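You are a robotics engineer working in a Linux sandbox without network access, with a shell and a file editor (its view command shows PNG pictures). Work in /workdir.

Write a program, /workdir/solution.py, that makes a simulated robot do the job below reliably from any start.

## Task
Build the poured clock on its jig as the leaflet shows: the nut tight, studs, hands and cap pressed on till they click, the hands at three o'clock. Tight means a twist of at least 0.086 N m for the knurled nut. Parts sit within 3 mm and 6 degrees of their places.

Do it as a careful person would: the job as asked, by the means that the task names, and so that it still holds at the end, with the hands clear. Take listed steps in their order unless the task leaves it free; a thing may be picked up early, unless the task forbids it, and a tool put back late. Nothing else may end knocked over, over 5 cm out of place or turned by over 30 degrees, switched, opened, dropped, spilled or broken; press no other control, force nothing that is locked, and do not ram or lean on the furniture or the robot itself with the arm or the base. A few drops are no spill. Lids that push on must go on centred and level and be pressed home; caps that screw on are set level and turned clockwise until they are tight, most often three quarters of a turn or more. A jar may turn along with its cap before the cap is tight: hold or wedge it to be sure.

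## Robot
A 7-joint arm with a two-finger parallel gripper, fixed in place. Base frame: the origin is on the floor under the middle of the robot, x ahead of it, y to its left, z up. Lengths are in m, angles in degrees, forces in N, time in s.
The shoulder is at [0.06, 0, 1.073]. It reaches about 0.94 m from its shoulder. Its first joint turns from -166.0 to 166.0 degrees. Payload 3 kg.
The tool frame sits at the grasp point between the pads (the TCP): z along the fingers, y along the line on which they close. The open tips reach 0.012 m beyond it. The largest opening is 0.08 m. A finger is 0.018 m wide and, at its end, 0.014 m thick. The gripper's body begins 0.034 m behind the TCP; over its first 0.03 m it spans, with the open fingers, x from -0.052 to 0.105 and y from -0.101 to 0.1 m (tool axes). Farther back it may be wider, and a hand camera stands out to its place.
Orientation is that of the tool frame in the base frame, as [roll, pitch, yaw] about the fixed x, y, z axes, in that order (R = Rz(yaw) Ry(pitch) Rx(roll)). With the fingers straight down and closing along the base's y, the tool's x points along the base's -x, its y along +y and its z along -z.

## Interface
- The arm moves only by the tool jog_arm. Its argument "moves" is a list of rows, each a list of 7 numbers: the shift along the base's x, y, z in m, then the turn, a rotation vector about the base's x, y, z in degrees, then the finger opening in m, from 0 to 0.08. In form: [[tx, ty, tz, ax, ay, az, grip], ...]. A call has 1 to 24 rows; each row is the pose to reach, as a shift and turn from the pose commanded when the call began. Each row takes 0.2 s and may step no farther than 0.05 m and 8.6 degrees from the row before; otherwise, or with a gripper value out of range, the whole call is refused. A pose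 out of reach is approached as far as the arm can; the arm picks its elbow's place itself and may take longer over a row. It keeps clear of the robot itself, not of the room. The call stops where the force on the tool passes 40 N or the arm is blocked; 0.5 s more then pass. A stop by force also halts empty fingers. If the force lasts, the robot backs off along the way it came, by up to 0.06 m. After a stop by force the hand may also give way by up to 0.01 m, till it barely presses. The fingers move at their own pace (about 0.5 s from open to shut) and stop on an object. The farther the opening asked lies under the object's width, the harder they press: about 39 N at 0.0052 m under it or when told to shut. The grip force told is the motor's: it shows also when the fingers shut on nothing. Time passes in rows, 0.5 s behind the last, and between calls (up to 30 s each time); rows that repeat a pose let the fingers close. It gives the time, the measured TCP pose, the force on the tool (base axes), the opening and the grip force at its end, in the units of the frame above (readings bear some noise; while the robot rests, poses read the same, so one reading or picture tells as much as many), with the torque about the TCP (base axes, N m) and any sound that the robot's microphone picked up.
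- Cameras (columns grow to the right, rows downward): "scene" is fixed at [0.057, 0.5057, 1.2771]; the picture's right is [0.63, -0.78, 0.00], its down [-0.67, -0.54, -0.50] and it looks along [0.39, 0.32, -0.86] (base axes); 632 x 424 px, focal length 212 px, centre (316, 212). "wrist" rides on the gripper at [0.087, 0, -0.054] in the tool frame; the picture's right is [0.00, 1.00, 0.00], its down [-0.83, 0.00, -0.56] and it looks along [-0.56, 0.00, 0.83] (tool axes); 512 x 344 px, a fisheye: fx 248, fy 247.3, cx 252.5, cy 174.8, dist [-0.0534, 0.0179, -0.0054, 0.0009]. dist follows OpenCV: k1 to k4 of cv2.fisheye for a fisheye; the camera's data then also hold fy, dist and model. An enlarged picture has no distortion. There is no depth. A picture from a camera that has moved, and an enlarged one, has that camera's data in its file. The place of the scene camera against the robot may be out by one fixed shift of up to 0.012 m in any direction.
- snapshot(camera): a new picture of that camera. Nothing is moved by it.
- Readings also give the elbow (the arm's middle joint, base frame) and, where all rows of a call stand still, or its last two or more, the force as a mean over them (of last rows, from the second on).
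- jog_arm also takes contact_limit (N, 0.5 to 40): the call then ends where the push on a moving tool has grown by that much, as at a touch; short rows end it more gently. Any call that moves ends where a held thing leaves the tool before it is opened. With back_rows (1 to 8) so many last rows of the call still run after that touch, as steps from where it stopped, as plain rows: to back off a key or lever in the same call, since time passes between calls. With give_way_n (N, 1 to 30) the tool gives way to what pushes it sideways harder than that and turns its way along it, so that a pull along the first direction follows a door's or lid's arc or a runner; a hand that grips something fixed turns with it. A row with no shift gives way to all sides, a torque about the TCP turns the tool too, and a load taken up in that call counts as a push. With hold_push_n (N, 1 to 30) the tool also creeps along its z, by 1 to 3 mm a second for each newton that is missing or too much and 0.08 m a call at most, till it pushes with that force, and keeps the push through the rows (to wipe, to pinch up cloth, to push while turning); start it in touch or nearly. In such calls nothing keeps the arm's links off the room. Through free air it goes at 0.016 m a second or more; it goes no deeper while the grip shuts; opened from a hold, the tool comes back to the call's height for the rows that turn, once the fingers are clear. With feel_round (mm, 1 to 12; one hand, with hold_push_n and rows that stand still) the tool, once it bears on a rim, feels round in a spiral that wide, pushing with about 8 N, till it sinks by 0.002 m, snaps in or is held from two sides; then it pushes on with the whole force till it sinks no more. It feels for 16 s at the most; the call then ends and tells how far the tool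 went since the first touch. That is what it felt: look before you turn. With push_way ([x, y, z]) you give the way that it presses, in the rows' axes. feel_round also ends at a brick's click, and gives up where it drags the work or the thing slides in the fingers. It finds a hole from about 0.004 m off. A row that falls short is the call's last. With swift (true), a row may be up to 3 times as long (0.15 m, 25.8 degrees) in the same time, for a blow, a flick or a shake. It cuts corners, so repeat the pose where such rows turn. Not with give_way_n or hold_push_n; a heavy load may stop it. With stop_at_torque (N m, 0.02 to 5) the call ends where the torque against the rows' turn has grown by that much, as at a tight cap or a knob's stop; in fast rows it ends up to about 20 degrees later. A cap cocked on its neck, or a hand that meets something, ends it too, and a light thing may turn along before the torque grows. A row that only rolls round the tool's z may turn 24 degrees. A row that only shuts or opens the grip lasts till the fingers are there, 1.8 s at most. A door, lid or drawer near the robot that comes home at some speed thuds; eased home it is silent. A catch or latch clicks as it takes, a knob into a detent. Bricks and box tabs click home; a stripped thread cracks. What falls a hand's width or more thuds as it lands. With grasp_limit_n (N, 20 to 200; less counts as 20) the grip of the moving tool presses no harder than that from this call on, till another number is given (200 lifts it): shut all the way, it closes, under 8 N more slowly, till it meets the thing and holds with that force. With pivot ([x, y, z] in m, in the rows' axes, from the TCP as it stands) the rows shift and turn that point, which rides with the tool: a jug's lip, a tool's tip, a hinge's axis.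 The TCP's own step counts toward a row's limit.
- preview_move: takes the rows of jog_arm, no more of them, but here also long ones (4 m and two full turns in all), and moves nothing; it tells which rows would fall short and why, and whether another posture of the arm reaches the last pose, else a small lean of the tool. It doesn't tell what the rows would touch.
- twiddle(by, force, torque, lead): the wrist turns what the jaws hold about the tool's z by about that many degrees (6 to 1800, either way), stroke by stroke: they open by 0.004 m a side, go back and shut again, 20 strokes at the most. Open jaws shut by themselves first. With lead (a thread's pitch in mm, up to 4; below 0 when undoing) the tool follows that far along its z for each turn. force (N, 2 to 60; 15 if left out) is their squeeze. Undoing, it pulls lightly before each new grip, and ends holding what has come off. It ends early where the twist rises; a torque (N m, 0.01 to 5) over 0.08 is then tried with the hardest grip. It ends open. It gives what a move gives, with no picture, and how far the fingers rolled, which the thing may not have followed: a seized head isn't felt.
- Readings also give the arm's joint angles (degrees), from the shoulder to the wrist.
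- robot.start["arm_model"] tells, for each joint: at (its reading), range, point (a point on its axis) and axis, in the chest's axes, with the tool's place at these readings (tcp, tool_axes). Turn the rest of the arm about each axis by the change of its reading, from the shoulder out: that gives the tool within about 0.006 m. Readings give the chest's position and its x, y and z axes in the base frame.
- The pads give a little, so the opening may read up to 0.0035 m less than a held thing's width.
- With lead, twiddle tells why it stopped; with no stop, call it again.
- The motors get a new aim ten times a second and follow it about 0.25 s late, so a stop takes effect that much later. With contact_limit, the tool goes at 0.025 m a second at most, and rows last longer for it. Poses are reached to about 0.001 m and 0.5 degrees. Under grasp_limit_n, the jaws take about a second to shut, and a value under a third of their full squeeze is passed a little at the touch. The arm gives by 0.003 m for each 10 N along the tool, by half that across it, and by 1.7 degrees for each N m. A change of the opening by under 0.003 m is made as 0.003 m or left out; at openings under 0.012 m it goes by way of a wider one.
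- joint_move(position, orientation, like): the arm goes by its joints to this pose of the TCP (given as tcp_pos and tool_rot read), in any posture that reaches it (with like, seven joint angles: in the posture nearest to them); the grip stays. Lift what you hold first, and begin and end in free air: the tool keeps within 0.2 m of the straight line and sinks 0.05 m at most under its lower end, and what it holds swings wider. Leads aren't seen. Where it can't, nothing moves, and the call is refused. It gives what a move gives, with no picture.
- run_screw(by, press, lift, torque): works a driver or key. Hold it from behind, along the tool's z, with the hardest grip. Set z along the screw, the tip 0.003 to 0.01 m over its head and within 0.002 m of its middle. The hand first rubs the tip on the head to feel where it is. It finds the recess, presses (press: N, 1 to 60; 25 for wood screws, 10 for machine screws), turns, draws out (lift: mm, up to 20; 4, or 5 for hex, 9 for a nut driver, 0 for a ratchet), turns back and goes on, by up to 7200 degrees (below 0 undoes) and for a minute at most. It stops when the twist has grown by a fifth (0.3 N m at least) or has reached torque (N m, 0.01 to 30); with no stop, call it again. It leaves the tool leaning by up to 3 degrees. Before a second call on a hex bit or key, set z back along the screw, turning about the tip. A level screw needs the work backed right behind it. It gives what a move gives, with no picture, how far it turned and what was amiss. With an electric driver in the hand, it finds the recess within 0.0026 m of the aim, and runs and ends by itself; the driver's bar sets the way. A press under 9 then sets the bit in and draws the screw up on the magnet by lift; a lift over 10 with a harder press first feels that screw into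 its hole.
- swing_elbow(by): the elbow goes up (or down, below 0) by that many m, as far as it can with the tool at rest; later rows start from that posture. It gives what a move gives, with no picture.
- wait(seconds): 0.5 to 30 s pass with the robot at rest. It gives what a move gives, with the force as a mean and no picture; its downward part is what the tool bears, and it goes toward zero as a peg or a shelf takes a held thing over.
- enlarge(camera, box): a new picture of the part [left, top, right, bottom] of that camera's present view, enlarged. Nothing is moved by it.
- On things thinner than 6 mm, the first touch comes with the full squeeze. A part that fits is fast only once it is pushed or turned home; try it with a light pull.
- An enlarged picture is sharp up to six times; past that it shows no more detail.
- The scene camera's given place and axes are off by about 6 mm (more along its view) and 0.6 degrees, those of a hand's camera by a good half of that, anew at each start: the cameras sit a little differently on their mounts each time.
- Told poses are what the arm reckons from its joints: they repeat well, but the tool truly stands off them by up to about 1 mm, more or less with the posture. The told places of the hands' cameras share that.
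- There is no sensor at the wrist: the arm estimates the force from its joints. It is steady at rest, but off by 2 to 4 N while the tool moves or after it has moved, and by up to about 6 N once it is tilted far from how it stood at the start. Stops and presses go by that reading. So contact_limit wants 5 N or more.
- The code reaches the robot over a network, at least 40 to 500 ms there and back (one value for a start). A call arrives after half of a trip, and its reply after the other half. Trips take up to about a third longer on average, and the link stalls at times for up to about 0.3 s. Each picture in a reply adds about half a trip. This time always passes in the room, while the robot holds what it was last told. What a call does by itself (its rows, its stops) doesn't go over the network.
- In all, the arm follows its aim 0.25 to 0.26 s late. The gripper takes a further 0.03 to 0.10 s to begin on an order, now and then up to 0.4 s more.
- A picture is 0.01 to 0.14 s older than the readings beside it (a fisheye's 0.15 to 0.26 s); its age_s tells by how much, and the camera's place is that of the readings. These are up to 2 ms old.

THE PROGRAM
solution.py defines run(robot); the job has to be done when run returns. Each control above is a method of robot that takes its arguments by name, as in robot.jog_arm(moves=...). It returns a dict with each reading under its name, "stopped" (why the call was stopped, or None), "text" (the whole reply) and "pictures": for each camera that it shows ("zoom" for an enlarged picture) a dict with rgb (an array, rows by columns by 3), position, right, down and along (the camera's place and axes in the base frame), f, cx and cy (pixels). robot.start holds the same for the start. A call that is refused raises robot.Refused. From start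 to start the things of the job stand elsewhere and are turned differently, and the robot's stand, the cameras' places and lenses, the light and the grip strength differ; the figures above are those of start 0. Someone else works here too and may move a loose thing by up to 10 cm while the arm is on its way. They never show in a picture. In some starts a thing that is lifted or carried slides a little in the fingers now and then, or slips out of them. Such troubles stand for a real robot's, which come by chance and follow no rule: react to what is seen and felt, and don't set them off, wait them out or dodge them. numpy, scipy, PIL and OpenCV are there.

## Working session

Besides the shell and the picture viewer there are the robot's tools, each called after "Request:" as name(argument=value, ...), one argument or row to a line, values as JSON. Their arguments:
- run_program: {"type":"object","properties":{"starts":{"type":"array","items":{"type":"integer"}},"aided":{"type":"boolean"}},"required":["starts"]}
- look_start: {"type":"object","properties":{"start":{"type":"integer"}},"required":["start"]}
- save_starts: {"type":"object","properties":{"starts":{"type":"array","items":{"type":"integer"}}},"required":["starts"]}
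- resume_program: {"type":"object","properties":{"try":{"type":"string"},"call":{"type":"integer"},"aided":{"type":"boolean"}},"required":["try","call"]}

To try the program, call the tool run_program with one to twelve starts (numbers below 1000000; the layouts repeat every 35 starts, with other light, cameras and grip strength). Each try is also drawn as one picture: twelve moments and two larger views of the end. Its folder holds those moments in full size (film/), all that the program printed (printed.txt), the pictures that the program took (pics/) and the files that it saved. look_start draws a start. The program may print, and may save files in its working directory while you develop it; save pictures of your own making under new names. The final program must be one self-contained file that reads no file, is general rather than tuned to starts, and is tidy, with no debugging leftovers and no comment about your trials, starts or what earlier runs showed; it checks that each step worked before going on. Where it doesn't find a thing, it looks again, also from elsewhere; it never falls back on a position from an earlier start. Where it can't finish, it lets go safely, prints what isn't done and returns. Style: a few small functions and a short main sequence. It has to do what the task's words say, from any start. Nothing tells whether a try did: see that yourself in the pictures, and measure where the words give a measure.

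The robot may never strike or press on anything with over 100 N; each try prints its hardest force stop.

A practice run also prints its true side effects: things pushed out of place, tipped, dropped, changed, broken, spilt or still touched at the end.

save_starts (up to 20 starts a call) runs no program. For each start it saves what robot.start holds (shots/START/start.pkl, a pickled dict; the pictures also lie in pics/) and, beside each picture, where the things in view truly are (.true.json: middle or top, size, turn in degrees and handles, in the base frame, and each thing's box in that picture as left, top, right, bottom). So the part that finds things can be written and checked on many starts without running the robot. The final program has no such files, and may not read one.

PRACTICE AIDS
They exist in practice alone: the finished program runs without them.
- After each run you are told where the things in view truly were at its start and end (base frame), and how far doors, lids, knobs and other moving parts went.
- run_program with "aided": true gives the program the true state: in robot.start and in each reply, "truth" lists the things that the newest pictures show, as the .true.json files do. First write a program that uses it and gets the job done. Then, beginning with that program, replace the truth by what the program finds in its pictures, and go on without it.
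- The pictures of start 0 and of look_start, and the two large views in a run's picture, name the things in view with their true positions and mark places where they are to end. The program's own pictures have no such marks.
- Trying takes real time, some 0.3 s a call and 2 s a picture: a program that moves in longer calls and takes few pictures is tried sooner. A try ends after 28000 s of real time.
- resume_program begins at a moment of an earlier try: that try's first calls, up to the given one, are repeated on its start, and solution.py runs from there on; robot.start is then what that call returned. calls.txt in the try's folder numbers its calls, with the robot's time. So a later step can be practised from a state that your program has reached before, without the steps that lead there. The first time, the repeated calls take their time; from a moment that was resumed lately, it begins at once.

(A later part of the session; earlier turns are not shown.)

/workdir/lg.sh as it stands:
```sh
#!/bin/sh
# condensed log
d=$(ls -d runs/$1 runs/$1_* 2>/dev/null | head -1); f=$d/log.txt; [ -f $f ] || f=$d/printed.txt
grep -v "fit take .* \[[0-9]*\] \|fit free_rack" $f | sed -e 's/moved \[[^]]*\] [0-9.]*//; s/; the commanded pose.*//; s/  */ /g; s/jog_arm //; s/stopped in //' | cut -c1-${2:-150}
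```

Request:
run_program(
  starts=[0,1,2,4,6,7,8,13,14,17,10,11],
  aided=true,
)

```text
start 0: the program ran to its end; ended at 1364 s after 617 calls; force stops 0; side effects: none; picture: runs/032_start0/film.png
truly, at the start (base frame, m): clock movement middle [0.196, 0.361, 0.769], turned 120.0 degrees; heart clock face middle [0.145, 0.674, 0.776], turned -61.0 degrees; rubber washer middle [0.422, 0.179, 0.758], turned 131.0 degrees; brass washer middle [0.461, 0.133, 0.758], turned 131.0 degrees; gold hour stud middle [0.373, 0.443, 0.752], turned -68.0 degrees; gold hour stud middle [0.424, 0.426, 0.748], turned -3.0 degrees; gold hour stud middle [0.381, 0.284, 0.755], turned 138.0 degrees; gold hour stud middle [0.406, 0.261, 0.755], turned 138.0 degrees; white hour stud middle [0.411, 0.461, 0.748], turned 143.0 degrees; white hour stud middle [0.379, 0.33, 0.755], turned 138.0 degrees; white hour stud middle [0.403, 0.308, 0.755], turned 138.0 degrees; white hour stud middle [0.428, 0.286, 0.755], turned 138.0 degrees; white hour stud middle [0.516, 0.438, 0.748], turned -48.0 degrees; white hour stud middle [0.505, 0.496, 0.748], turned -2.0 degrees; white hour stud middle [0.557, 0.446, 0.748], turned 76.0 degrees; white hour stud middle [0.45, 0.311, 0.755], turned 138.0 degrees
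truly, at the end (base frame, m): heart clock face middle [0.304, 0.515, 0.781], turned -46.0 degrees; gold hour stud middle [0.265, 0.477, 0.786], turned -127.0 degrees; gold hour stud middle [0.266, 0.562, 0.786], turned 45.0 degrees; gold hour stud middle [0.351, 0.561, 0.786], turned -169.0 degrees; gold hour stud middle [0.35, 0.476, 0.786], turned 143.0 degrees; white hour stud middle [0.251, 0.535, 0.786], turned 69.0 degrees; white hour stud middle [0.323, 0.461, 0.786], turned -177.0 degrees; white hour stud middle [0.293, 0.577, 0.786], turned -176.0 degrees; white hour stud middle [0.25, 0.504, 0.786], turned -147.0 degrees; white hour stud middle [0.366, 0.534, 0.786], turned -21.0 degrees; white hour stud middle [0.324, 0.577, 0.786], turned 88.0 degrees; white hour stud middle [0.366, 0.503, 0.786], turned 79.0 degrees; white hour stud middle [0.292, 0.461, 0.786], turned 138.0 degrees; knurled nut middle [0.308, 0.519, 0.79], turned 154.0 degrees; hour hand middle [0.319, 0.507, 0.8], turned -47.0 degrees; minute hand middle [0.324, 0.536, 0.807], turned -45.0 degrees
[588] set_cap: it slipped out of the fingers

start 1: the program ran to its end; ended at 1346 s after 601 calls; force stops 0; side effects: none; picture: runs/032_start1/film.png
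truly, at the start (base frame, m): clock movement middle [0.283, 0.473, 0.769], turned -103.0 degrees; heart clock face middle [0.114, 0.82, 0.776], turned -63.0 degrees; rubber washer middle [0.441, 0.384, 0.758], turned 146.0 degrees; brass washer middle [0.491, 0.351, 0.758], turned 146.0 degrees; gold hour stud middle [0.349, 0.624, 0.752], turned -108.0 degrees; gold hour stud middle [0.328, 0.538, 0.748], turned -94.0 degrees; gold hour stud middle [0.416, 0.534, 0.755], turned 135.0 degrees; gold hour stud middle [0.439, 0.511, 0.755], turned 135.0 degrees; knurled nut middle [0.469, 0.426, 0.761], turned 146.0 degrees; hour hand middle [0.506, 0.461, 0.76], turned -34.0 degrees; minute hand middle [0.578, 0.472, 0.76], turned -34.0 degrees; centre cap middle [0.519, 0.392, 0.763], turned 146.0 degrees
truly, at the end (base frame, m): heart clock face middle [0.268, 0.693, 0.781], turned -47.0 degrees; gold hour stud middle [0.232, 0.741, 0.786], turned 137.0 degrees; gold hour stud middle [0.229, 0.656, 0.786], turned -106.0 degrees; gold hour stud middle [0.316, 0.739, 0.786], turned 105.0 degrees; gold hour stud middle [0.314, 0.654, 0.786], turned 148.0 degrees; white hour stud middle [0.214, 0.683, 0.786], turned 133.0 degrees; white hour stud middle [0.33, 0.68, 0.786], turned 105.0 degrees; white hour stud middle [0.287, 0.639, 0.786], turned 151.0 degrees; white hour stud middle [0.331, 0.711, 0.786], turned 119.0 degrees; white hour stud middle [0.256, 0.64, 0.786], turned 29.0 degrees; white hour stud middle [0.29, 0.755, 0.786], turned 177.0 degrees; white hour stud middle [0.259, 0.756, 0.786], turned 135.0 degrees; white hour stud middle [0.215, 0.714, 0.786], turned 141.0 degrees; knurled nut middle [0.272, 0.697, 0.79], turned 154.0 degrees; hour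 hand middle [0.284, 0.685, 0.8], turned -47.0 degrees; minute hand middle [0.29, 0.713, 0.807], turned -48.0 degrees

start 2: the program ran to its end; ended at 1245 s after 599 calls; force stops 0; side effects: none; picture: runs/032_start2/film.png
truly, at the start (base frame, m): clock movement middle [0.516, 0.25, 0.769], turned -144.0 degrees; heart clock face middle [0.657, 0.461, 0.776], turned -129.0 degrees; rubber washer middle [0.493, -0.066, 0.758], turned 89.0 degrees; brass washer middle [0.492, -0.126, 0.758], turned 89.0 degrees; gold hour stud middle [0.608, 0.101, 0.755], turned 91.0 degrees; gold hour stud middle [0.609, 0.068, 0.755], turned 91.0 degrees; gold hour stud middle [0.61, 0.035, 0.755], turned 91.0 degrees; gold hour stud middle [0.611, 0.002, 0.755], turned 91.0 degrees; knurled nut middle [0.543, -0.068, 0.761], turned 89.0 degrees; hour hand middle [0.593, -0.08, 0.76], turned -91.0 degrees; minute hand middle [0.64, -0.135, 0.76], turned -91.0 degrees; centre cap middle [0.542, -0.127, 0.763], turned 89.0 degrees; stud rack middle [0.643, 0.052, 0.747], turned -89.0 degrees; parts board middle [0.577, -0.098, 0.75], turned -91.0 degrees
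truly, at the end (base frame, m): heart clock face middle [0.678, 0.25, 0.781], turned -90.0 degrees; gold hour stud middle [0.624, 0.25, 0.786], turned 93.0 degrees; gold hour stud middle [0.744, 0.249, 0.786], turned 48.0 degrees; gold hour stud middle [0.684, 0.189, 0.786], turned 47.0 degrees; gold hour stud middle [0.685, 0.309, 0.786], turned 120.0 degrees; white hour stud middle [0.736, 0.219, 0.786], turned 122.0 degrees; white hour stud middle [0.715, 0.301, 0.786], turned -126.0 degrees; white hour stud middle [0.714, 0.197, 0.786], turned -169.0 degrees; white hour stud middle [0.632, 0.28, 0.786], turned 137.0 degrees; white hour stud middle [0.654, 0.198, 0.786], turned -22.0 degrees; white hour stud middle [0.632, 0.22, 0.786], turned 139.0 degrees; white hour stud middle [0.655, 0.302, 0.786], turned 68.0 degrees; white hour stud middle [0.736, 0.279, 0.786], turned 57.0 degrees; knurled nut middle [0.684, 0.25, 0.79], turned 112.0 degrees; hour hand middle [0.684, 0.233, 0.8], turned -91.0 degrees; minute hand middle [0.708, 0.249, 0.806], turned -92.0 degrees

start 4: the program ran to its end; ended at 1099 s after 596 calls; force stops 0; side effects: none; picture: runs/032_start4/film.png
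truly, at the start (base frame, m): clock movement middle [0.121, 0.428, 0.769], turned -97.0 degrees; heart clock face middle [0.042, 0.677, 0.776], turned -68.0 degrees; rubber washer middle [0.406, 0.125, 0.758], turned 136.0 degrees; brass washer middle [0.45, 0.084, 0.758], turned 136.0 degrees; gold hour stud middle [0.362, 0.353, 0.755], turned 136.0 degrees; gold hour stud middle [0.305, 0.348, 0.748], turned -1.0 degrees; gold hour stud middle [0.409, 0.307, 0.755], turned 136.0 degrees; gold hour stud middle [0.433, 0.284, 0.755], turned 136.0 degrees; white hour stud middle [0.467, 0.416, 0.748], turned -48.0 degrees; white hour stud middle [0.408, 0.354, 0.755], turned 136.0 degrees; white hour stud middle [0.442, 0.451, 0.748], turned 103.0 degrees; white hour stud middle [0.456, 0.308, 0.755], turned 136.0 degrees; white hour stud middle [0.381, 0.437, 0.748], turned -50.0 degrees; white hour stud middle [0.408, 0.554, 0.748], turned -112.0 degrees; knurled nut middle [0.441, 0.161, 0.761], turned 136.0 degrees; hour hand middle [0.484, 0.189, 0.76], turned -44.0 degrees
truly, at the end (base frame, m): heart clock face middle [0.268, 0.48, 0.781], turned -46.0 degrees; gold hour stud middle [0.229, 0.443, 0.786], turned 95.0 degrees; gold hour stud middle [0.231, 0.527, 0.786], turned -45.0 degrees; gold hour stud middle [0.314, 0.441, 0.786], turned -171.0 degrees; gold hour stud middle [0.316, 0.525, 0.786], turned -173.0 degrees; white hour stud middle [0.215, 0.501, 0.786], turned -18.0 degrees; white hour stud middle [0.256, 0.426, 0.786], turned 106.0 degrees; white hour stud middle [0.289, 0.541, 0.786], turned -168.0 degrees; white hour stud middle [0.214, 0.47, 0.786], turned -164.0 degrees; white hour stud middle [0.33, 0.467, 0.786], turned -141.0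 degrees; white hour stud middle [0.287, 0.426, 0.786], turned -80.0 degrees; white hour stud middle [0.258, 0.542, 0.786], turned -109.0 degrees; white hour stud middle [0.331, 0.498, 0.786], turned -92.0 degrees; knurled nut middle [0.272, 0.484, 0.79], turned 142.0 degrees; hour hand middle [0.283, 0.472, 0.8], turned -48.0 degrees; minute hand middle [0.289, 0.5, 0.807], turned -47.0 degrees

start 6: the program ran to its end; ended at 1304 s after 624 calls; force stops 0; side effects: none; picture: runs/032_start6/film.png
truly, at the start (base frame, m): clock movement middle [0.472, 0.307, 0.769], turned 146.0 degrees; heart clock face middle [0.578, 0.503, 0.776], turned -91.0 degrees; rubber washer middle [0.45, -0.115, 0.758], turned 87.0 degrees; brass washer middle [0.447, -0.175, 0.758], turned 87.0 degrees; gold hour stud middle [0.496, 0.092, 0.748], turned 155.0 degrees; gold hour stud middle [0.593, 0.099, 0.748], turned -41.0 degrees; gold hour stud middle [0.622, -0.017, 0.755], turned 90.0 degrees; gold hour stud middle [0.622, -0.05, 0.755], turned 90.0 degrees; knurled nut middle [0.5, -0.118, 0.761], turned 87.0 degrees; hour hand middle [0.55, -0.132, 0.76], turned -93.0 degrees; minute hand middle [0.595, -0.188, 0.76], turned -93.0 degrees; centre cap middle [0.497, -0.178, 0.763], turned 87.0 degrees; face rest middle [0.584, 0.503, 0.756], turned -85.0 degrees
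truly, at the end (base frame, m): heart clock face middle [0.63, 0.2, 0.781], turned -91.0 degrees; gold hour stud middle [0.696, 0.199, 0.786], turned 151.0 degrees; gold hour stud middle [0.637, 0.26, 0.786], turned -175.0 degrees; gold hour stud middle [0.576, 0.201, 0.786], turned 137.0 degrees; gold hour stud middle [0.635, 0.14, 0.786], turned 143.0 degrees; white hour stud middle [0.584, 0.171, 0.786], turned 106.0 degrees; white hour stud middle [0.605, 0.149, 0.786], turned 149.0 degrees; white hour stud middle [0.665, 0.148, 0.786], turned 135.0 degrees; white hour stud middle [0.688, 0.169, 0.786], turned 165.0 degrees; white hour stud middle [0.689, 0.229, 0.786], turned 111.0 degrees; white hour stud middle [0.607, 0.253, 0.786], turned 117.0 degrees; white hour stud middle [0.585, 0.231, 0.786], turned 20.0 degrees; white hour stud middle [0.667, 0.252, 0.786], turned 134.0 degrees; knurled nut middle [0.636, 0.2, 0.79], turned 92.0 degrees; hour hand middle [0.635, 0.184, 0.8], turned -92.0 degrees; minute hand middle [0.659, 0.199, 0.807], turned -93.0 degrees

start 7: the program ran to its end; ended at 1634 s after 709 calls; force stops 0; side effects: none; picture: runs/032_start7/film.png
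truly, at the start (base frame, m): clock movement middle [0.512, 0.185, 0.769], turned 95.0 degrees; heart clock face middle [0.669, 0.442, 0.776], turned -100.0 degrees; rubber washer middle [0.629, -0.188, 0.758], turned 99.0 degrees; brass washer middle [0.638, -0.247, 0.758], turned 99.0 degrees; gold hour stud middle [0.703, 0.055, 0.748], turned 119.0 degrees; gold hour stud middle [0.658, -0.034, 0.755], turned 95.0 degrees; gold hour stud middle [0.661, -0.067, 0.755], turned 95.0 degrees; knurled nut middle [0.679, -0.181, 0.761], turned 99.0 degrees; hour hand middle [0.73, -0.185, 0.76], turned -81.0 degrees; minute hand middle [0.786, -0.23, 0.76], turned -81.0 degrees; stud rack middle [0.692, -0.047, 0.747], turned -85.0 degrees
truly, at the end (base frame, m): clock movement middle [0.695, 0.151, 0.787], turned -89.0 degrees; heart clock face middle [0.68, 0.15, 0.781], turned -90.0 degrees; gold hour stud middle [0.686, 0.21, 0.786], turned 16.0 degrees; gold hour stud middle [0.626, 0.151, 0.786], turned 143.0 degrees; gold hour stud middle [0.686, 0.09, 0.786], turned 152.0 degrees; gold hour stud middle [0.746, 0.15, 0.786], turned 143.0 degrees; white hour stud middle [0.656, 0.202, 0.786], turned -12.0 degrees; white hour stud middle [0.656, 0.098, 0.786], turned 107.0 degrees; white hour stud middle [0.634, 0.181, 0.786], turned -156.0 degrees; white hour stud middle [0.716, 0.098, 0.786], turned 111.0 degrees; white hour stud middle [0.738, 0.18, 0.786], turned -169.0 degrees; white hour stud middle [0.716, 0.202, 0.786], turned 33.0 degrees; white hour stud middle [0.634, 0.121, 0.786], turned -14.0 degrees; white hour stud middle [0.738, 0.12, 0.786], turned 134.0 degrees; knurled nut middle [0.685, 0.15, 0.79], turned 129.0 degrees; hour hand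 middle [0.685, 0.134, 0.8], turned -91.0 degrees
[275] set_stud: it slipped out of the fingers
[352] set_stud: it slipped out of the fingers
[536] set_stud: the arm did not get where it was sent
[665] aim_hand: the minute hand had to be turned
[675] aim_hand: the minute hand had to be turned
[685] aim_hand: the minute hand had to be turned
[695] aim_hand: the minute hand had to be turned
[705] aim_hand: the minute hand had to be turned
[707] Stopped at aiming the minute hand: aim_hand failed again and again. Not done: aiming the minute hand, the cap

start 8: the program ran to its end; ended at 1175 s after 599 calls; force stops 0; side effects: none; picture: runs/032_start8/film.png
truly, at the start (base frame, m): clock movement middle [0.473, -0.116, 0.769], turned -158.0 degrees; heart clock face middle [0.725, -0.002, 0.776], turned -110.0 degrees; rubber washer middle [0.225, -0.34, 0.758], turned 48.0 degrees; gold hour stud middle [0.54, -0.322, 0.747], turned 45.0 degrees; gold hour stud middle [0.419, -0.338, 0.755], turned 47.0 degrees; gold hour stud middle [0.396, -0.362, 0.755], turned 47.0 degrees; gold hour stud middle [0.373, -0.386, 0.755], turned 47.0 degrees; white hour stud middle [0.531, -0.428, 0.748], turned -119.0 degrees; white hour stud middle [0.622, -0.373, 0.748], turned 93.0 degrees; white hour stud middle [0.42, -0.384, 0.755], turned 47.0 degrees; white hour stud middle [0.546, -0.489, 0.748], turned 93.0 degrees; white hour stud middle [0.489, -0.359, 0.755], turned 47.0 degrees; white hour stud middle [0.467, -0.383, 0.755], turned 47.0 degrees; white hour stud middle [0.454, -0.459, 0.748], turned -127.0 degrees; white hour stud middle [0.46, -0.513, 0.748], turned 37.0 degrees; knurled nut middle [0.263, -0.374, 0.761], turned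 48.0 degrees
truly, at the end (base frame, m): heart clock face middle [0.586, -0.233, 0.781], turned -134.0 degrees; gold hour stud middle [0.632, -0.194, 0.786], turned 72.0 degrees; gold hour stud middle [0.547, -0.196, 0.786], turned 26.0 degrees; gold hour stud middle [0.548, -0.281, 0.786], turned 98.0 degrees; gold hour stud middle [0.633, -0.279, 0.786], turned 98.0 degrees; white hour stud middle [0.532, -0.254, 0.786], turned -119.0 degrees; white hour stud middle [0.574, -0.18, 0.786], turned 107.0 degrees; white hour stud middle [0.605, -0.179, 0.786], turned 75.0 degrees; white hour stud middle [0.648, -0.252, 0.786], turned -178.0 degrees; white hour stud middle [0.532, -0.223, 0.786], turned -29.0 degrees; white hour stud middle [0.648, -0.221, 0.786], turned 75.0 degrees; white hour stud middle [0.607, -0.295, 0.786], turned -97.0 degrees; white hour stud middle [0.576, -0.296, 0.786], turned 36.0 degrees; knurled nut middle [0.59, -0.237, 0.79], turned 73.0 degrees; hour hand middle [0.578, -0.248, 0.8], turned -137.0 degrees; minute hand middle [0.606, -0.254, 0.807], turned -138.0 degrees

start 13: the program ran to its end; ended at 1187 s after 626 calls; force stops 0; side effects: none; picture: runs/032_start13/film.png
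truly, at the start (base frame, m): clock movement middle [0.104, 0.485, 0.769], turned -84.0 degrees; heart clock face middle [0.028, 0.738, 0.776], turned -83.0 degrees; rubber washer middle [0.344, 0.264, 0.758], turned 132.0 degrees; brass washer middle [0.384, 0.22, 0.758], turned 132.0 degrees; gold hour stud middle [0.275, 0.489, 0.748], turned -92.0 degrees; gold hour stud middle [0.267, 0.377, 0.748], turned -164.0 degrees; gold hour stud middle [0.333, 0.416, 0.748], turned -4.0 degrees; gold hour stud middle [0.404, 0.405, 0.755], turned 135.0 degrees; white hour stud middle [0.357, 0.498, 0.755], turned 135.0 degrees; white hour stud middle [0.332, 0.555, 0.748], turned 167.0 degrees; white hour stud middle [0.404, 0.451, 0.755], turned 135.0 degrees; white hour stud middle [0.427, 0.428, 0.755], turned 135.0 degrees; white hour stud middle [0.371, 0.618, 0.748], turned 3.0 degrees; white hour stud middle [0.419, 0.573, 0.748], turned -138.0 degrees; white hour stud middle [0.427, 0.475, 0.755], turned 135.0 degrees; white hour stud middle [0.451, 0.451, 0.755], turned 135.0 degrees
truly, at the end (base frame, m): heart clock face middle [0.233, 0.585, 0.781], turned -46.0 degrees; gold hour stud middle [0.194, 0.548, 0.786], turned 163.0 degrees; gold hour stud middle [0.279, 0.546, 0.786], turned -151.0 degrees; gold hour stud middle [0.28, 0.631, 0.786], turned 8.0 degrees; gold hour stud middle [0.195, 0.633, 0.786], turned 106.0 degrees; white hour stud middle [0.295, 0.604, 0.786], turned 165.0 degrees; white hour stud middle [0.252, 0.531, 0.786], turned 95.0 degrees; white hour stud middle [0.221, 0.532, 0.786], turned 60.0 degrees; white hour stud middle [0.179, 0.575, 0.786], turned 179.0 degrees; white hour stud middle [0.295, 0.573, 0.786], turned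 18.0 degrees; white hour stud middle [0.223, 0.648, 0.786], turned -136.0 degrees; white hour stud middle [0.179, 0.606, 0.786], turned 91.0 degrees; white hour stud middle [0.254, 0.647, 0.786], turned -121.0 degrees; knurled nut middle [0.237, 0.59, 0.79], turned 156.0 degrees; hour hand middle [0.249, 0.578, 0.8], turned -44.0 degrees; minute hand middle [0.253, 0.606, 0.807], turned -45.0 degrees
[192] put_washer: it is not in the fingers

start 14: the program ran to its end; ended at 480 s after 241 calls; force stops 0; side effects: none; picture: runs/032_start14/film.png
truly, at the start (base frame, m): clock movement middle [0.118, 0.392, 0.769], turned 76.0 degrees; heart clock face middle [0.072, 0.693, 0.776], turned -45.0 degrees; rubber washer middle [0.473, 0.228, 0.758], turned 136.0 degrees; brass washer middle [0.516, 0.186, 0.758], turned 136.0 degrees; gold hour stud middle [0.362, 0.355, 0.755], turned 136.0 degrees; gold hour stud middle [0.416, 0.521, 0.748], turned 50.0 degrees; gold hour stud middle [0.41, 0.309, 0.755], turned 136.0 degrees; gold hour stud middle [0.434, 0.286, 0.755], turned 136.0 degrees; white hour stud middle [0.385, 0.378, 0.755], turned 136.0 degrees; white hour stud middle [0.462, 0.438, 0.748], turned 56.0 degrees; white hour stud middle [0.433, 0.333, 0.755], turned 136.0 degrees; white hour stud middle [0.457, 0.31, 0.755], turned 136.0 degrees; white hour stud middle [0.435, 0.492, 0.748], turned 160.0 degrees; knurled nut middle [0.507, 0.264, 0.761], turned 136.0 degrees; hour hand middle [0.55, 0.292, 0.76], turned -44.0 degrees; minute hand middle [0.623, 0.289, 0.76], turned -44.0 degrees
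truly, at the end (base frame, m): clock movement middle [0.279, 0.492, 0.787], turned -45.0 degrees; heart clock face middle [0.268, 0.481, 0.781], turned -46.0 degrees; rubber washer middle [0.272, 0.485, 0.775], turned -180.0 degrees; brass washer middle [0.272, 0.485, 0.786], turned 172.0 degrees; gold hour stud middle [0.362, 0.355, 0.755], turned 136.0 degrees; gold hour stud middle [0.387, 0.332, 0.755], turned 122.0 degrees; gold hour stud middle [0.411, 0.308, 0.755], turned 136.0 degrees; gold hour stud middle [0.434, 0.286, 0.755], turned 136.0 degrees; white hour stud middle [0.385, 0.378, 0.755], turned 136.0 degrees; white hour stud middle [0.462, 0.438, 0.748], turned 56.0 degrees; white hour stud middle [0.433, 0.333, 0.755], turned 136.0 degrees; white hour stud middle [0.457, 0.31, 0.755], turned 136.0 degrees; white hour stud middle [0.435, 0.492, 0.748], turned 160.0 degrees; white hour stud middle [0.504, 0.402, 0.748], turned -7.0 degrees; white hour stud middle [0.558, 0.383, 0.748], turned -149.0 degrees; white hour stud middle [0.53, 0.369, 0.748], turned -135.0 degrees
[72] clear_studs: it is no longer where it was
[191] put_washer: it slipped out of the fingers
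[204] put_washer: it is not in the fingers
[214] put_washer: the fingers met something
[225] put_washer: the fingers met something
[238] put_washer: it is not in the fingers
[239] Stopped at the brass washer: put_washer failed again and again. Not done: the brass washer, the nut, tightenin

start 17: the program ran to its end; ended at 1570 s after 828 calls; force stops 0; side effects: none; picture: runs/032_start17/film.png
truly, at the start (base frame, m): clock movement middle [0.168, 0.56, 0.769], turned -135.0 degrees; heart clock face middle [0.078, 0.813, 0.776], turned -58.0 degrees; rubber washer middle [0.373, 0.331, 0.758], turned 130.0 degrees; brass washer middle [0.412, 0.286, 0.758], turned 130.0 degrees; gold hour stud middle [0.297, 0.571, 0.748], turned 83.0 degrees; gold hour stud middle [0.356, 0.612, 0.747], turned 45.0 degrees; gold hour stud middle [0.325, 0.465, 0.748], turned -166.0 degrees; gold hour stud middle [0.439, 0.511, 0.755], turned 135.0 degrees; white hour stud middle [0.375, 0.758, 0.748], turned -110.0 degrees; white hour stud middle [0.416, 0.581, 0.755], turned 135.0 degrees; white hour stud middle [0.439, 0.558, 0.755], turned 135.0 degrees; white hour stud middle [0.46, 0.705, 0.748], turned 41.0 degrees; white hour stud middle [0.403, 0.675, 0.748], turned 130.0 degrees; white hour stud middle [0.463, 0.581, 0.755], turned 135.0 degrees; white hour stud middle [0.483, 0.661, 0.748], turned 34.0 degrees; knurled nut middle [0.411, 0.364, 0.761], turned 130.0 degrees
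truly, at the end (base frame, m): heart clock face middle [0.268, 0.692, 0.781], turned -46.0 degrees; gold hour stud middle [0.316, 0.738, 0.786], turned -42.0 degrees; gold hour stud middle [0.314, 0.653, 0.786], turned 92.0 degrees; gold hour stud middle [0.231, 0.739, 0.786], turned -167.0 degrees; gold hour stud middle [0.229, 0.654, 0.786], turned 150.0 degrees; white hour stud middle [0.331, 0.71, 0.786], turned 111.0 degrees; white hour stud middle [0.33, 0.679, 0.786], turned 99.0 degrees; white hour stud middle [0.256, 0.638, 0.786], turned 89.0 degrees; white hour stud middle [0.214, 0.681, 0.786], turned -75.0 degrees; white hour stud middle [0.258, 0.754, 0.786], turned 42.0 degrees; white hour stud middle [0.289, 0.754, 0.786], turned 119.0 degrees; white hour stud middle [0.287, 0.638, 0.786], turned 141.0 degrees; white hour stud middle [0.215, 0.712, 0.786], turned -4.0 degrees; knurled nut middle [0.272, 0.696, 0.79], turned 140.0 degrees; hour hand middle [0.283, 0.684, 0.8], turned -47.0 degrees; minute hand middle [0.289, 0.712, 0.807], turned -46.0 degrees
[95] clear_studs: it is no longer where it was
[547] set_stud: it slipped out of the fingers

start 10: the program ran to its end; ended at 1211 s after 629 calls; force stops 0; side effects: none; picture: runs/032_start10/film.png
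truly, at the start (base frame, m): clock movement middle [0.569, 0.15, 0.769], turned 74.0 degrees; heart clock face middle [0.736, 0.471, 0.776], turned -115.0 degrees; rubber washer middle [0.579, -0.118, 0.758], turned 83.0 degrees; brass washer middle [0.572, -0.178, 0.758], turned 83.0 degrees; gold hour stud middle [0.705, -0.061, 0.755], turned 91.0 degrees; knurled nut middle [0.629, -0.124, 0.761], turned 83.0 degrees; hour hand middle [0.677, -0.141, 0.76], turned -97.0 degrees; minute hand middle [0.719, -0.2, 0.76], turned -97.0 degrees; centre cap middle [0.622, -0.184, 0.763], turned 83.0 degrees
truly, at the end (base frame, m): heart clock face middle [0.729, 0.201, 0.781], turned -92.0 degrees; gold hour stud middle [0.675, 0.202, 0.786], turned 44.0 degrees; gold hour stud middle [0.737, 0.26, 0.786], turned -98.0 degrees; gold hour stud middle [0.795, 0.199, 0.786], turned 138.0 degrees; gold hour stud middle [0.733, 0.14, 0.786], turned 106.0 degrees; white hour stud middle [0.707, 0.253, 0.786], turned -125.0 degrees; white hour stud middle [0.764, 0.148, 0.786], turned 106.0 degrees; white hour stud middle [0.684, 0.232, 0.786], turned 46.0 degrees; white hour stud middle [0.704, 0.149, 0.786], turned -80.0 degrees; white hour stud middle [0.786, 0.169, 0.786], turned 122.0 degrees; white hour stud middle [0.788, 0.229, 0.786], turned 95.0 degrees; white hour stud middle [0.767, 0.251, 0.786], turned 1.0 degrees; white hour stud middle [0.682, 0.172, 0.786], turned -69.0 degrees; knurled nut middle [0.734, 0.201, 0.79], turned 107.0 degrees; hour hand middle [0.734, 0.184, 0.8], turned -93.0 degrees; minute hand middle [0.758, 0.199, 0.807], turned -93.0 degrees
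[149] put_washer: it is not in the fingers
[386] set_stud: it is no longer where it was

start 11: the program ran to its end; ended at 2595 s after 1255 calls; force stops 0; side effects: none; picture: runs/032_start11/film.png
truly, at the start (base frame, m): clock movement middle [0.117, 0.465, 0.769], turned 76.0 degrees; heart clock face middle [0.03, 0.668, 0.776], turned -53.0 degrees; rubber washer middle [0.41, 0.219, 0.758], turned 140.0 degrees; brass washer middle [0.456, 0.18, 0.758], turned 140.0 degrees; gold hour stud middle [0.23, 0.375, 0.748], turned -88.0 degrees; gold hour stud middle [0.393, 0.416, 0.755], turned 135.0 degrees; gold hour stud middle [0.416, 0.393, 0.755], turned 135.0 degrees; gold hour stud middle [0.439, 0.369, 0.755], turned 135.0 degrees; white hour stud middle [0.412, 0.578, 0.748], turned -140.0 degrees; white hour stud middle [0.416, 0.439, 0.755], turned 135.0 degrees; white hour stud middle [0.435, 0.528, 0.748], turned 91.0 degrees; white hour stud middle [0.573, 0.401, 0.748], turned 112.0 degrees; white hour stud middle [0.505, 0.505, 0.748], turned -152.0 degrees; white hour stud middle [0.399, 0.543, 0.748], turned 25.0 degrees; white hour stud middle [0.552, 0.462, 0.748], turned 45.0 degrees; white hour stud middle [0.486, 0.416, 0.755], turned 135.0 degrees
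truly, at the end (base frame, m): heart clock face middle [0.268, 0.551, 0.781], turned -46.0 degrees; gold hour stud middle [0.315, 0.598, 0.786], turned -176.0 degrees; gold hour stud middle [0.229, 0.514, 0.786], turned 83.0 degrees; gold hour stud middle [0.314, 0.513, 0.786], turned -6.0 degrees; gold hour stud middle [0.23, 0.599, 0.786], turned -37.0 degrees; white hour stud middle [0.33, 0.57, 0.786], turned -117.0 degrees; white hour stud middle [0.33, 0.539, 0.786], turned 128.0 degrees; white hour stud middle [0.214, 0.541, 0.786], turned 172.0 degrees; white hour stud middle [0.214, 0.572, 0.786], turned -122.0 degrees; white hour stud middle [0.256, 0.498, 0.786], turned 54.0 degrees; white hour stud middle [0.287, 0.498, 0.786], turned 44.0 degrees; white hour stud middle [0.257, 0.614, 0.786], turned -69.0 degrees; knurled nut middle [0.272, 0.555, 0.79], turned 163.0 degrees; hour hand middle [0.483, 0.288, 0.76], turned -40.0 degrees; minute hand middle [0.555, 0.291, 0.76], turned -40.0 degrees; centre cap middle [0.488, 0.219, 0.763], turned 140.0 degrees
[239] set_stud: it is no longer where it was
[621] set_stud: it slipped out of the fingers
[820] set_stud: the arm did not get where it was sent
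[920] set_stud: the arm did not get where it was sent
[1026] set_stud: the arm did not get where it was sent
[1138] set_stud: the arm did not get where it was sent
[1252] set_stud: the arm did not get where it was sent
[1253] Stopped at the stud at 11: set_stud failed again and again. Not done: the stud at 11, finding the spindle, the
```

```bash
cd /workdir; for s in 0 1 2 4 6 7 8 13 14 17 10 11; do tail -1 runs/032_start$s/log.txt; done; ./lg.sh 032_start7 190 | awk -F'[][ ]' '$2>=612' | head -70; echo; ./lg.sh 032_start14 190 | awk -F'[][ ]' '$2>=180'
```

```text
[617 1364] end real 2372 cpu 96
[601 1345] end real 2279 cpu 91
[599 1245] end real 2170 cpu 89
[596 1099] end real 1966 cpu 81
[624 1304] end real 2251 cpu 93
[709 1634] end real 2609 cpu 112
[599 1175] end real 2082 cpu 84
[626 1187] end real 2111 cpu 98
[241 480] end real 822 cpu 37
[828 1570] end real 2795 cpu 138
[629 1211] end real 2105 cpu 95
[1255 2595] end real 4081 cpu 469
[613 1437] fit examine hour hand 0 [169, 170] [ 0.7278 -0.1683 0.7592] yaw -82.2 tilt 0.0 q 0.96 | true [ 2.2 -16.7 0.8] yaw -81.0 tilt 0 z [0.757, 0.763]
[613 1437] grip at [0.319 0.042 0.759] yaw 98 lean 0 shift 0 tips -2.5 w 0.014 clear [94. 82. 34. 78. 62.] over -97
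[615 1445] fit take hour hand [169, 170, 171] [ 0.7277 -0.1682 0.7598] yaw -81.3 tilt 1.3 q 0.94 | true [ 2.3 -16.8 0.2] yaw -81.0 tilt 0 z [0.757, 0.763]
[620 1456] fit take_aim hour hand [172] [0.6846 0.1499 0.8344] yaw -93.0 tilt 0.6 q 0.90 
[620 1456] held [0.0606 0.1343 9.6189] w 0.0128 31.1 aim-pose [ 0.251 -0.5779 -0.2623] [17, 34, -3, 106, 3, 40, -76]
[622 1462] # [0.6852, 0.1495, 0.815] F [-0.5, -0.1, -0.6] w 0.0128 row 8: touch
[623 1471] # [0.6842, 0.1506, 0.8104] F [-2.0, 0.8, -0.5] w 0.0128 row 3: it sank and bears again, or is held from two sides; {'the tool went since the first touch': [-0.0013, 0.0009, 0.0002
[624 1472] lowered: tool-goal [0.2 0. 1.3819] F [-2.8, 0.4, 3.8]
[625 1474] # [0.6847, 0.1507, 0.8101] F [-4.7, -0.1, 8.0] w 0.0128 
[626 1475] # [0.6847, 0.1507, 0.81] F [-3.1, -0.1, 12.6] w 0.0128 
[627 1477] # [0.6847, 0.1507, 0.8086] F [-5.7, -0.9, 15.9] w 0.0128 {'heard': 'snap'}
[628 1478] pressed True [ 0.3 0.1 -0.0181]
[629 1480] == aim_hand hour hand 3 real 2381 cpu 103
[634 1488] == set_hand minute hand 12 real 2390 cpu 104
[640 1500] fit examine white stud 0 [176, 177] [ 0.7625 -0.2338 0.7628] yaw -0.0 tilt 32.1 q 0.66 
[640 1500] fit examine hour hand 0 [176, 177] [ 0.7629 -0.234 0.7586] yaw 9.0 tilt 0.0 q 0.79 
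[640 1500] fit examine minute hand 0 [176, 177] [ 0.7627 -0.234 0.759 ] yaw 8.6 tilt 0.0 q 0.98 | true [23.3 4. 1. ] yaw -81.0 tilt 0 z [0.757, 0.763]
[640 1500] grip at [0.384 0.077 0.759] yaw 8 lean 0 shift 0 tips -2.5 w 0.014 clear [71. 67. 47. 41. 52.] over -45
[642 1505] fit take minute hand [176, 177, 178] [ 0.7627 -0.2338 0.7594] yaw 8.7 tilt 1.2 q 0.98 | true [23.3 3.8 0.6] yaw -81.0 tilt 0 z [0.757, 0.763]
[647 1521] fit take_aim minute hand [179] [0.6843 0.1511 0.8338] yaw -3.1 tilt 0.1 q 0.38 
[647 1521] held [-0.3905 -0. 9.5636] w 0.0123 25.8 aim-pose [ 0.3289 -0.4542 0.1358] [31, 35, -18, 106, 16, 42, 5]
[649 1525] # [0.6847, 0.1504, 0.8272] F [-1.7, -1.3, -0.4] w 0.0123 row 3: touch
[650 1533] # [0.684, 0.1493, 0.8167] F [-1.4, 0.6, -0.8] w 0.0123 row 3: it sank and bears again, or is held from two sides; {'the tool went since the first touch': [-0.0009, -0.0016, 0.0002
[651 1534] lowered: tool-goal [0. 0. 0.8371] F [1.0, 2.2, -0.8]
[652 1536] # [0.6842, 0.1493, 0.8166] F [-0.8, 1.4, 5.5] w 0.0123 
[653 1537] # [0.6844, 0.1493, 0.8165] F [-3.2, 1.1, 11.3] w 0.0123 
[654 1539] # [0.6842, 0.1493, 0.8154] F [-4.7, 0.6, 16.1] w 0.0123 {'heard': 'snap'}
[655 1540] pressed True [ 0.1 -0.1 -0.6629]
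[656 1542] == aim_hand minute hand 12 real 2491 cpu 109
[661 1547] grip at [ 0.001 -0. 0.806] yaw -21 lean 0 shift -5 tips -2.5 w 0.014 clear [ -6. 8. 35. 42. 100.] over -152
[665 1558] !! aim_hand: the minute hand had to be turned
[667 1561] == aim_hand minute hand 12 real 2515 cpu 110
[671 1565] grip at [ 0. -0. 0.806] yaw -19 lean 0 shift -5 tips -2.5 w 0.014 clear [ -6. 8. 35. 42. 100.] over -152
[675 1575] !! aim_hand: the minute hand had to be turned
[677 1578] == aim_hand minute hand 12 real 2536 cpu 110
[681 1582] grip at [0. 0. 0.806] yaw -19 lean 0 shift 5 tips -2.5 w 0.014 clear [ -6. 8. 35. 42. 100.] over -144
[685 1592] # [0.6902, 0.1499, 0.816] F [-1.5, -2.3, -1.2] w 0.0128 {'heard': 'pop'}
[685 1592] !! aim_hand: the minute hand had to be turned
[686 1594] # [0.6902, 0.15, 0.8161] F [-1.6, -2.2, -1.3] w 0.0209 {'heard': 'snap'}
[687 1595] == aim_hand minute hand 12 real 2557 cpu 111
[691 1600] grip at [-0. -0. 0.806] yaw -14 lean 0 shift -5 tips -2.5 w 0.014 clear [ -6. 8. 35. 42. 100.] over -153
[695 1609] !! aim_hand: the minute hand had to be turned
[697 1612] == aim_hand minute hand 12 real 2582 cpu 111
[701 1616] grip at [-0. -0. 0.806] yaw -15 lean 0 shift -5 tips -2.5 w 0.014 clear [ -6. 8. 35. 42. 100.] over -152
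[705 1626] !! aim_hand: the minute hand had to be turned
[707 1630] !! Stopped at aiming the minute hand: aim_hand failed again and again. Not done: aiming the minute hand, the cap
[709 1634] end real 2609 cpu 112

[181 368] fit examine brass washer 0 [61, 62] [0.5155 0.1859 0.7571] yaw -0.2 tilt 0.0 q 1.00 | true [0.5 0.1 0.9] yaw 136.0 tilt 0 z [0.757, 0.759]
[181 368] grip at [ 0.382 -0.038 0.757] yaw -30 lean 0 shift 0 tips -2.3 w 0.02 clear [168. 160. 127. 144. 112.] over -289
[183 372] fit take brass washer [61, 62, 63] [0.5154 0.1857 0.7574] yaw -0.5 tilt 0.8 q 1.00 | true [0.6 0.3 0.6] yaw 136.0 tilt 0 z [0.757, 0.759]
[188 384] fit take_aim brass washer [64] [0.272 0.4848 0.8326] yaw 45.0 tilt 1.1 q 0.90 | true [-0. 0.2 0.4] yaw -179.0 tilt 1 z [0.831, 0.834]
[188 384] held [0.1381 0.0976 9.1779] w 0.0188 9.6 aim-pose [ 0.5486 -0.156 -0.0659] [36, 22, 28, 131, -20, 31, 21]
[190 389] # [0.273, 0.4847, 0.8014] F [-2.0, 1.6, 1.2] w 0.018 row 11: touch
[191 391] # [0.2726, 0.4848, 0.797] F [-2.1, 1.5, 0.5] w 0.0166 row 3: the held thing left the tool
[191 391] !! put_washer: it slipped out of the fingers
[193 394] == put_washer brass washer real 642 cpu 28
[199 401] fit examine brass washer 0 [66, 67] [0.2721 0.4844 0.7865] yaw 0.3 tilt 0.0 q 0.92 | true [-0.1 0.6 -0.5] yaw 172.0 tilt 0 z [0.785, 0.787]
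[199 401] grip at [-0.001 0. 0.787] yaw 0 lean 16 shift -5 tips -0.8 w 0.02 clear [-1. -0. 19. 26. 84.] over -309
[201 405] fit take brass washer [66, 67, 68] [0.2723 0.4846 0.7857] yaw 0.5 tilt 1.6 q 0.81 | true [-0.3 0.4 0.3] yaw 172.0 tilt 0 z [0.785, 0.787]
[202 409] # [0.2666, 0.4789, 0.7987] F [-1.5, -0.5, 1.4] w 0.0276 row 14: touch
[204 413] !! put_washer: it is not in the fingers
[205 414] == put_washer brass washer real 675 cpu 30
[211 421] fit examine brass washer 0 [70, 71] [0.2719 0.4842 0.7868] yaw 0.1 tilt 0.0 q 0.92 | true [ 0.1 0.8 -0.8] yaw 172.0 tilt 0 z [0.785, 0.786]
[211 421] grip at [-0.001 -0. 0.787] yaw 0 lean 16 shift -5 tips -0.8 w 0.02 clear [-0. -0. 19. 26. 84.] over -309
[213 426] fit take brass washer [70, 71, 72] [0.2722 0.4847 0.7852] yaw 0.1 tilt 1.4 q 0.71 | true [-0.2 0.3 0.8] yaw 172.0 tilt 0 z [0.785, 0.786]
[214 430] !! put_washer: the fingers met something
[216 434] == put_washer brass washer real 722 cpu 32
[222 441] fit examine brass washer 0 [74, 75] [0.2722 0.4844 0.7863] yaw 0.2 tilt 0.0 q 0.92 | true [-0.2 0.6 -0.3] yaw 172.0 tilt 0 z [0.785, 0.787]
[222 441] grip at [-0.001 0. 0.786] yaw 0 lean 16 shift -5 tips -0.8 w 0.02 clear [-1. -0. 19. 26. 84.] over -309
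[224 446] fit take brass washer [74, 75, 76] [0.2725 0.4847 0.785 ] yaw 0.2 tilt 1.9 q 0.74 | true [-0.5 0.3 1. ] yaw 172.0 tilt 0 z [0.785, 0.787]
[225 450] # [0.2666, 0.479, 0.7987] F [-0.4, 1.6, 0.7] w 0.0276 row 14: touch
[225 450] !! put_washer: the fingers met something
[227 453] == put_washer brass washer real 765 cpu 35
[233 460] fit examine brass washer 0 [78, 79] [0.2721 0.4845 0.7861] yaw -0.1 tilt 0.0 q 0.92 | true [-0.1 0.5 -0.1] yaw 172.0 tilt 0 z [0.785, 0.787]
[233 460] grip at [-0.001 0. 0.786] yaw 90 lean 16 shift 5 tips -0.8 w 0.02 clear [-1. -0. 18. 25. 83.] over -232
[235 467] fit take brass washer [78, 79, 80] [0.2722 0.4845 0.786 ] yaw -0.3 tilt 1.0 q 0.87 | true [-0.2 0.5 -0. ] yaw 172.0 tilt 0 z [0.785, 0.787]
[238 474] !! put_washer: it is not in the fingers
[239 476] !! Stopped at the brass washer: put_washer failed again and again. Not done: the brass washer, the nut, tightening the nut, finding the holes, the stud at 12, the stud at 3, the st
[241 480] end real 822 cpu 37
```

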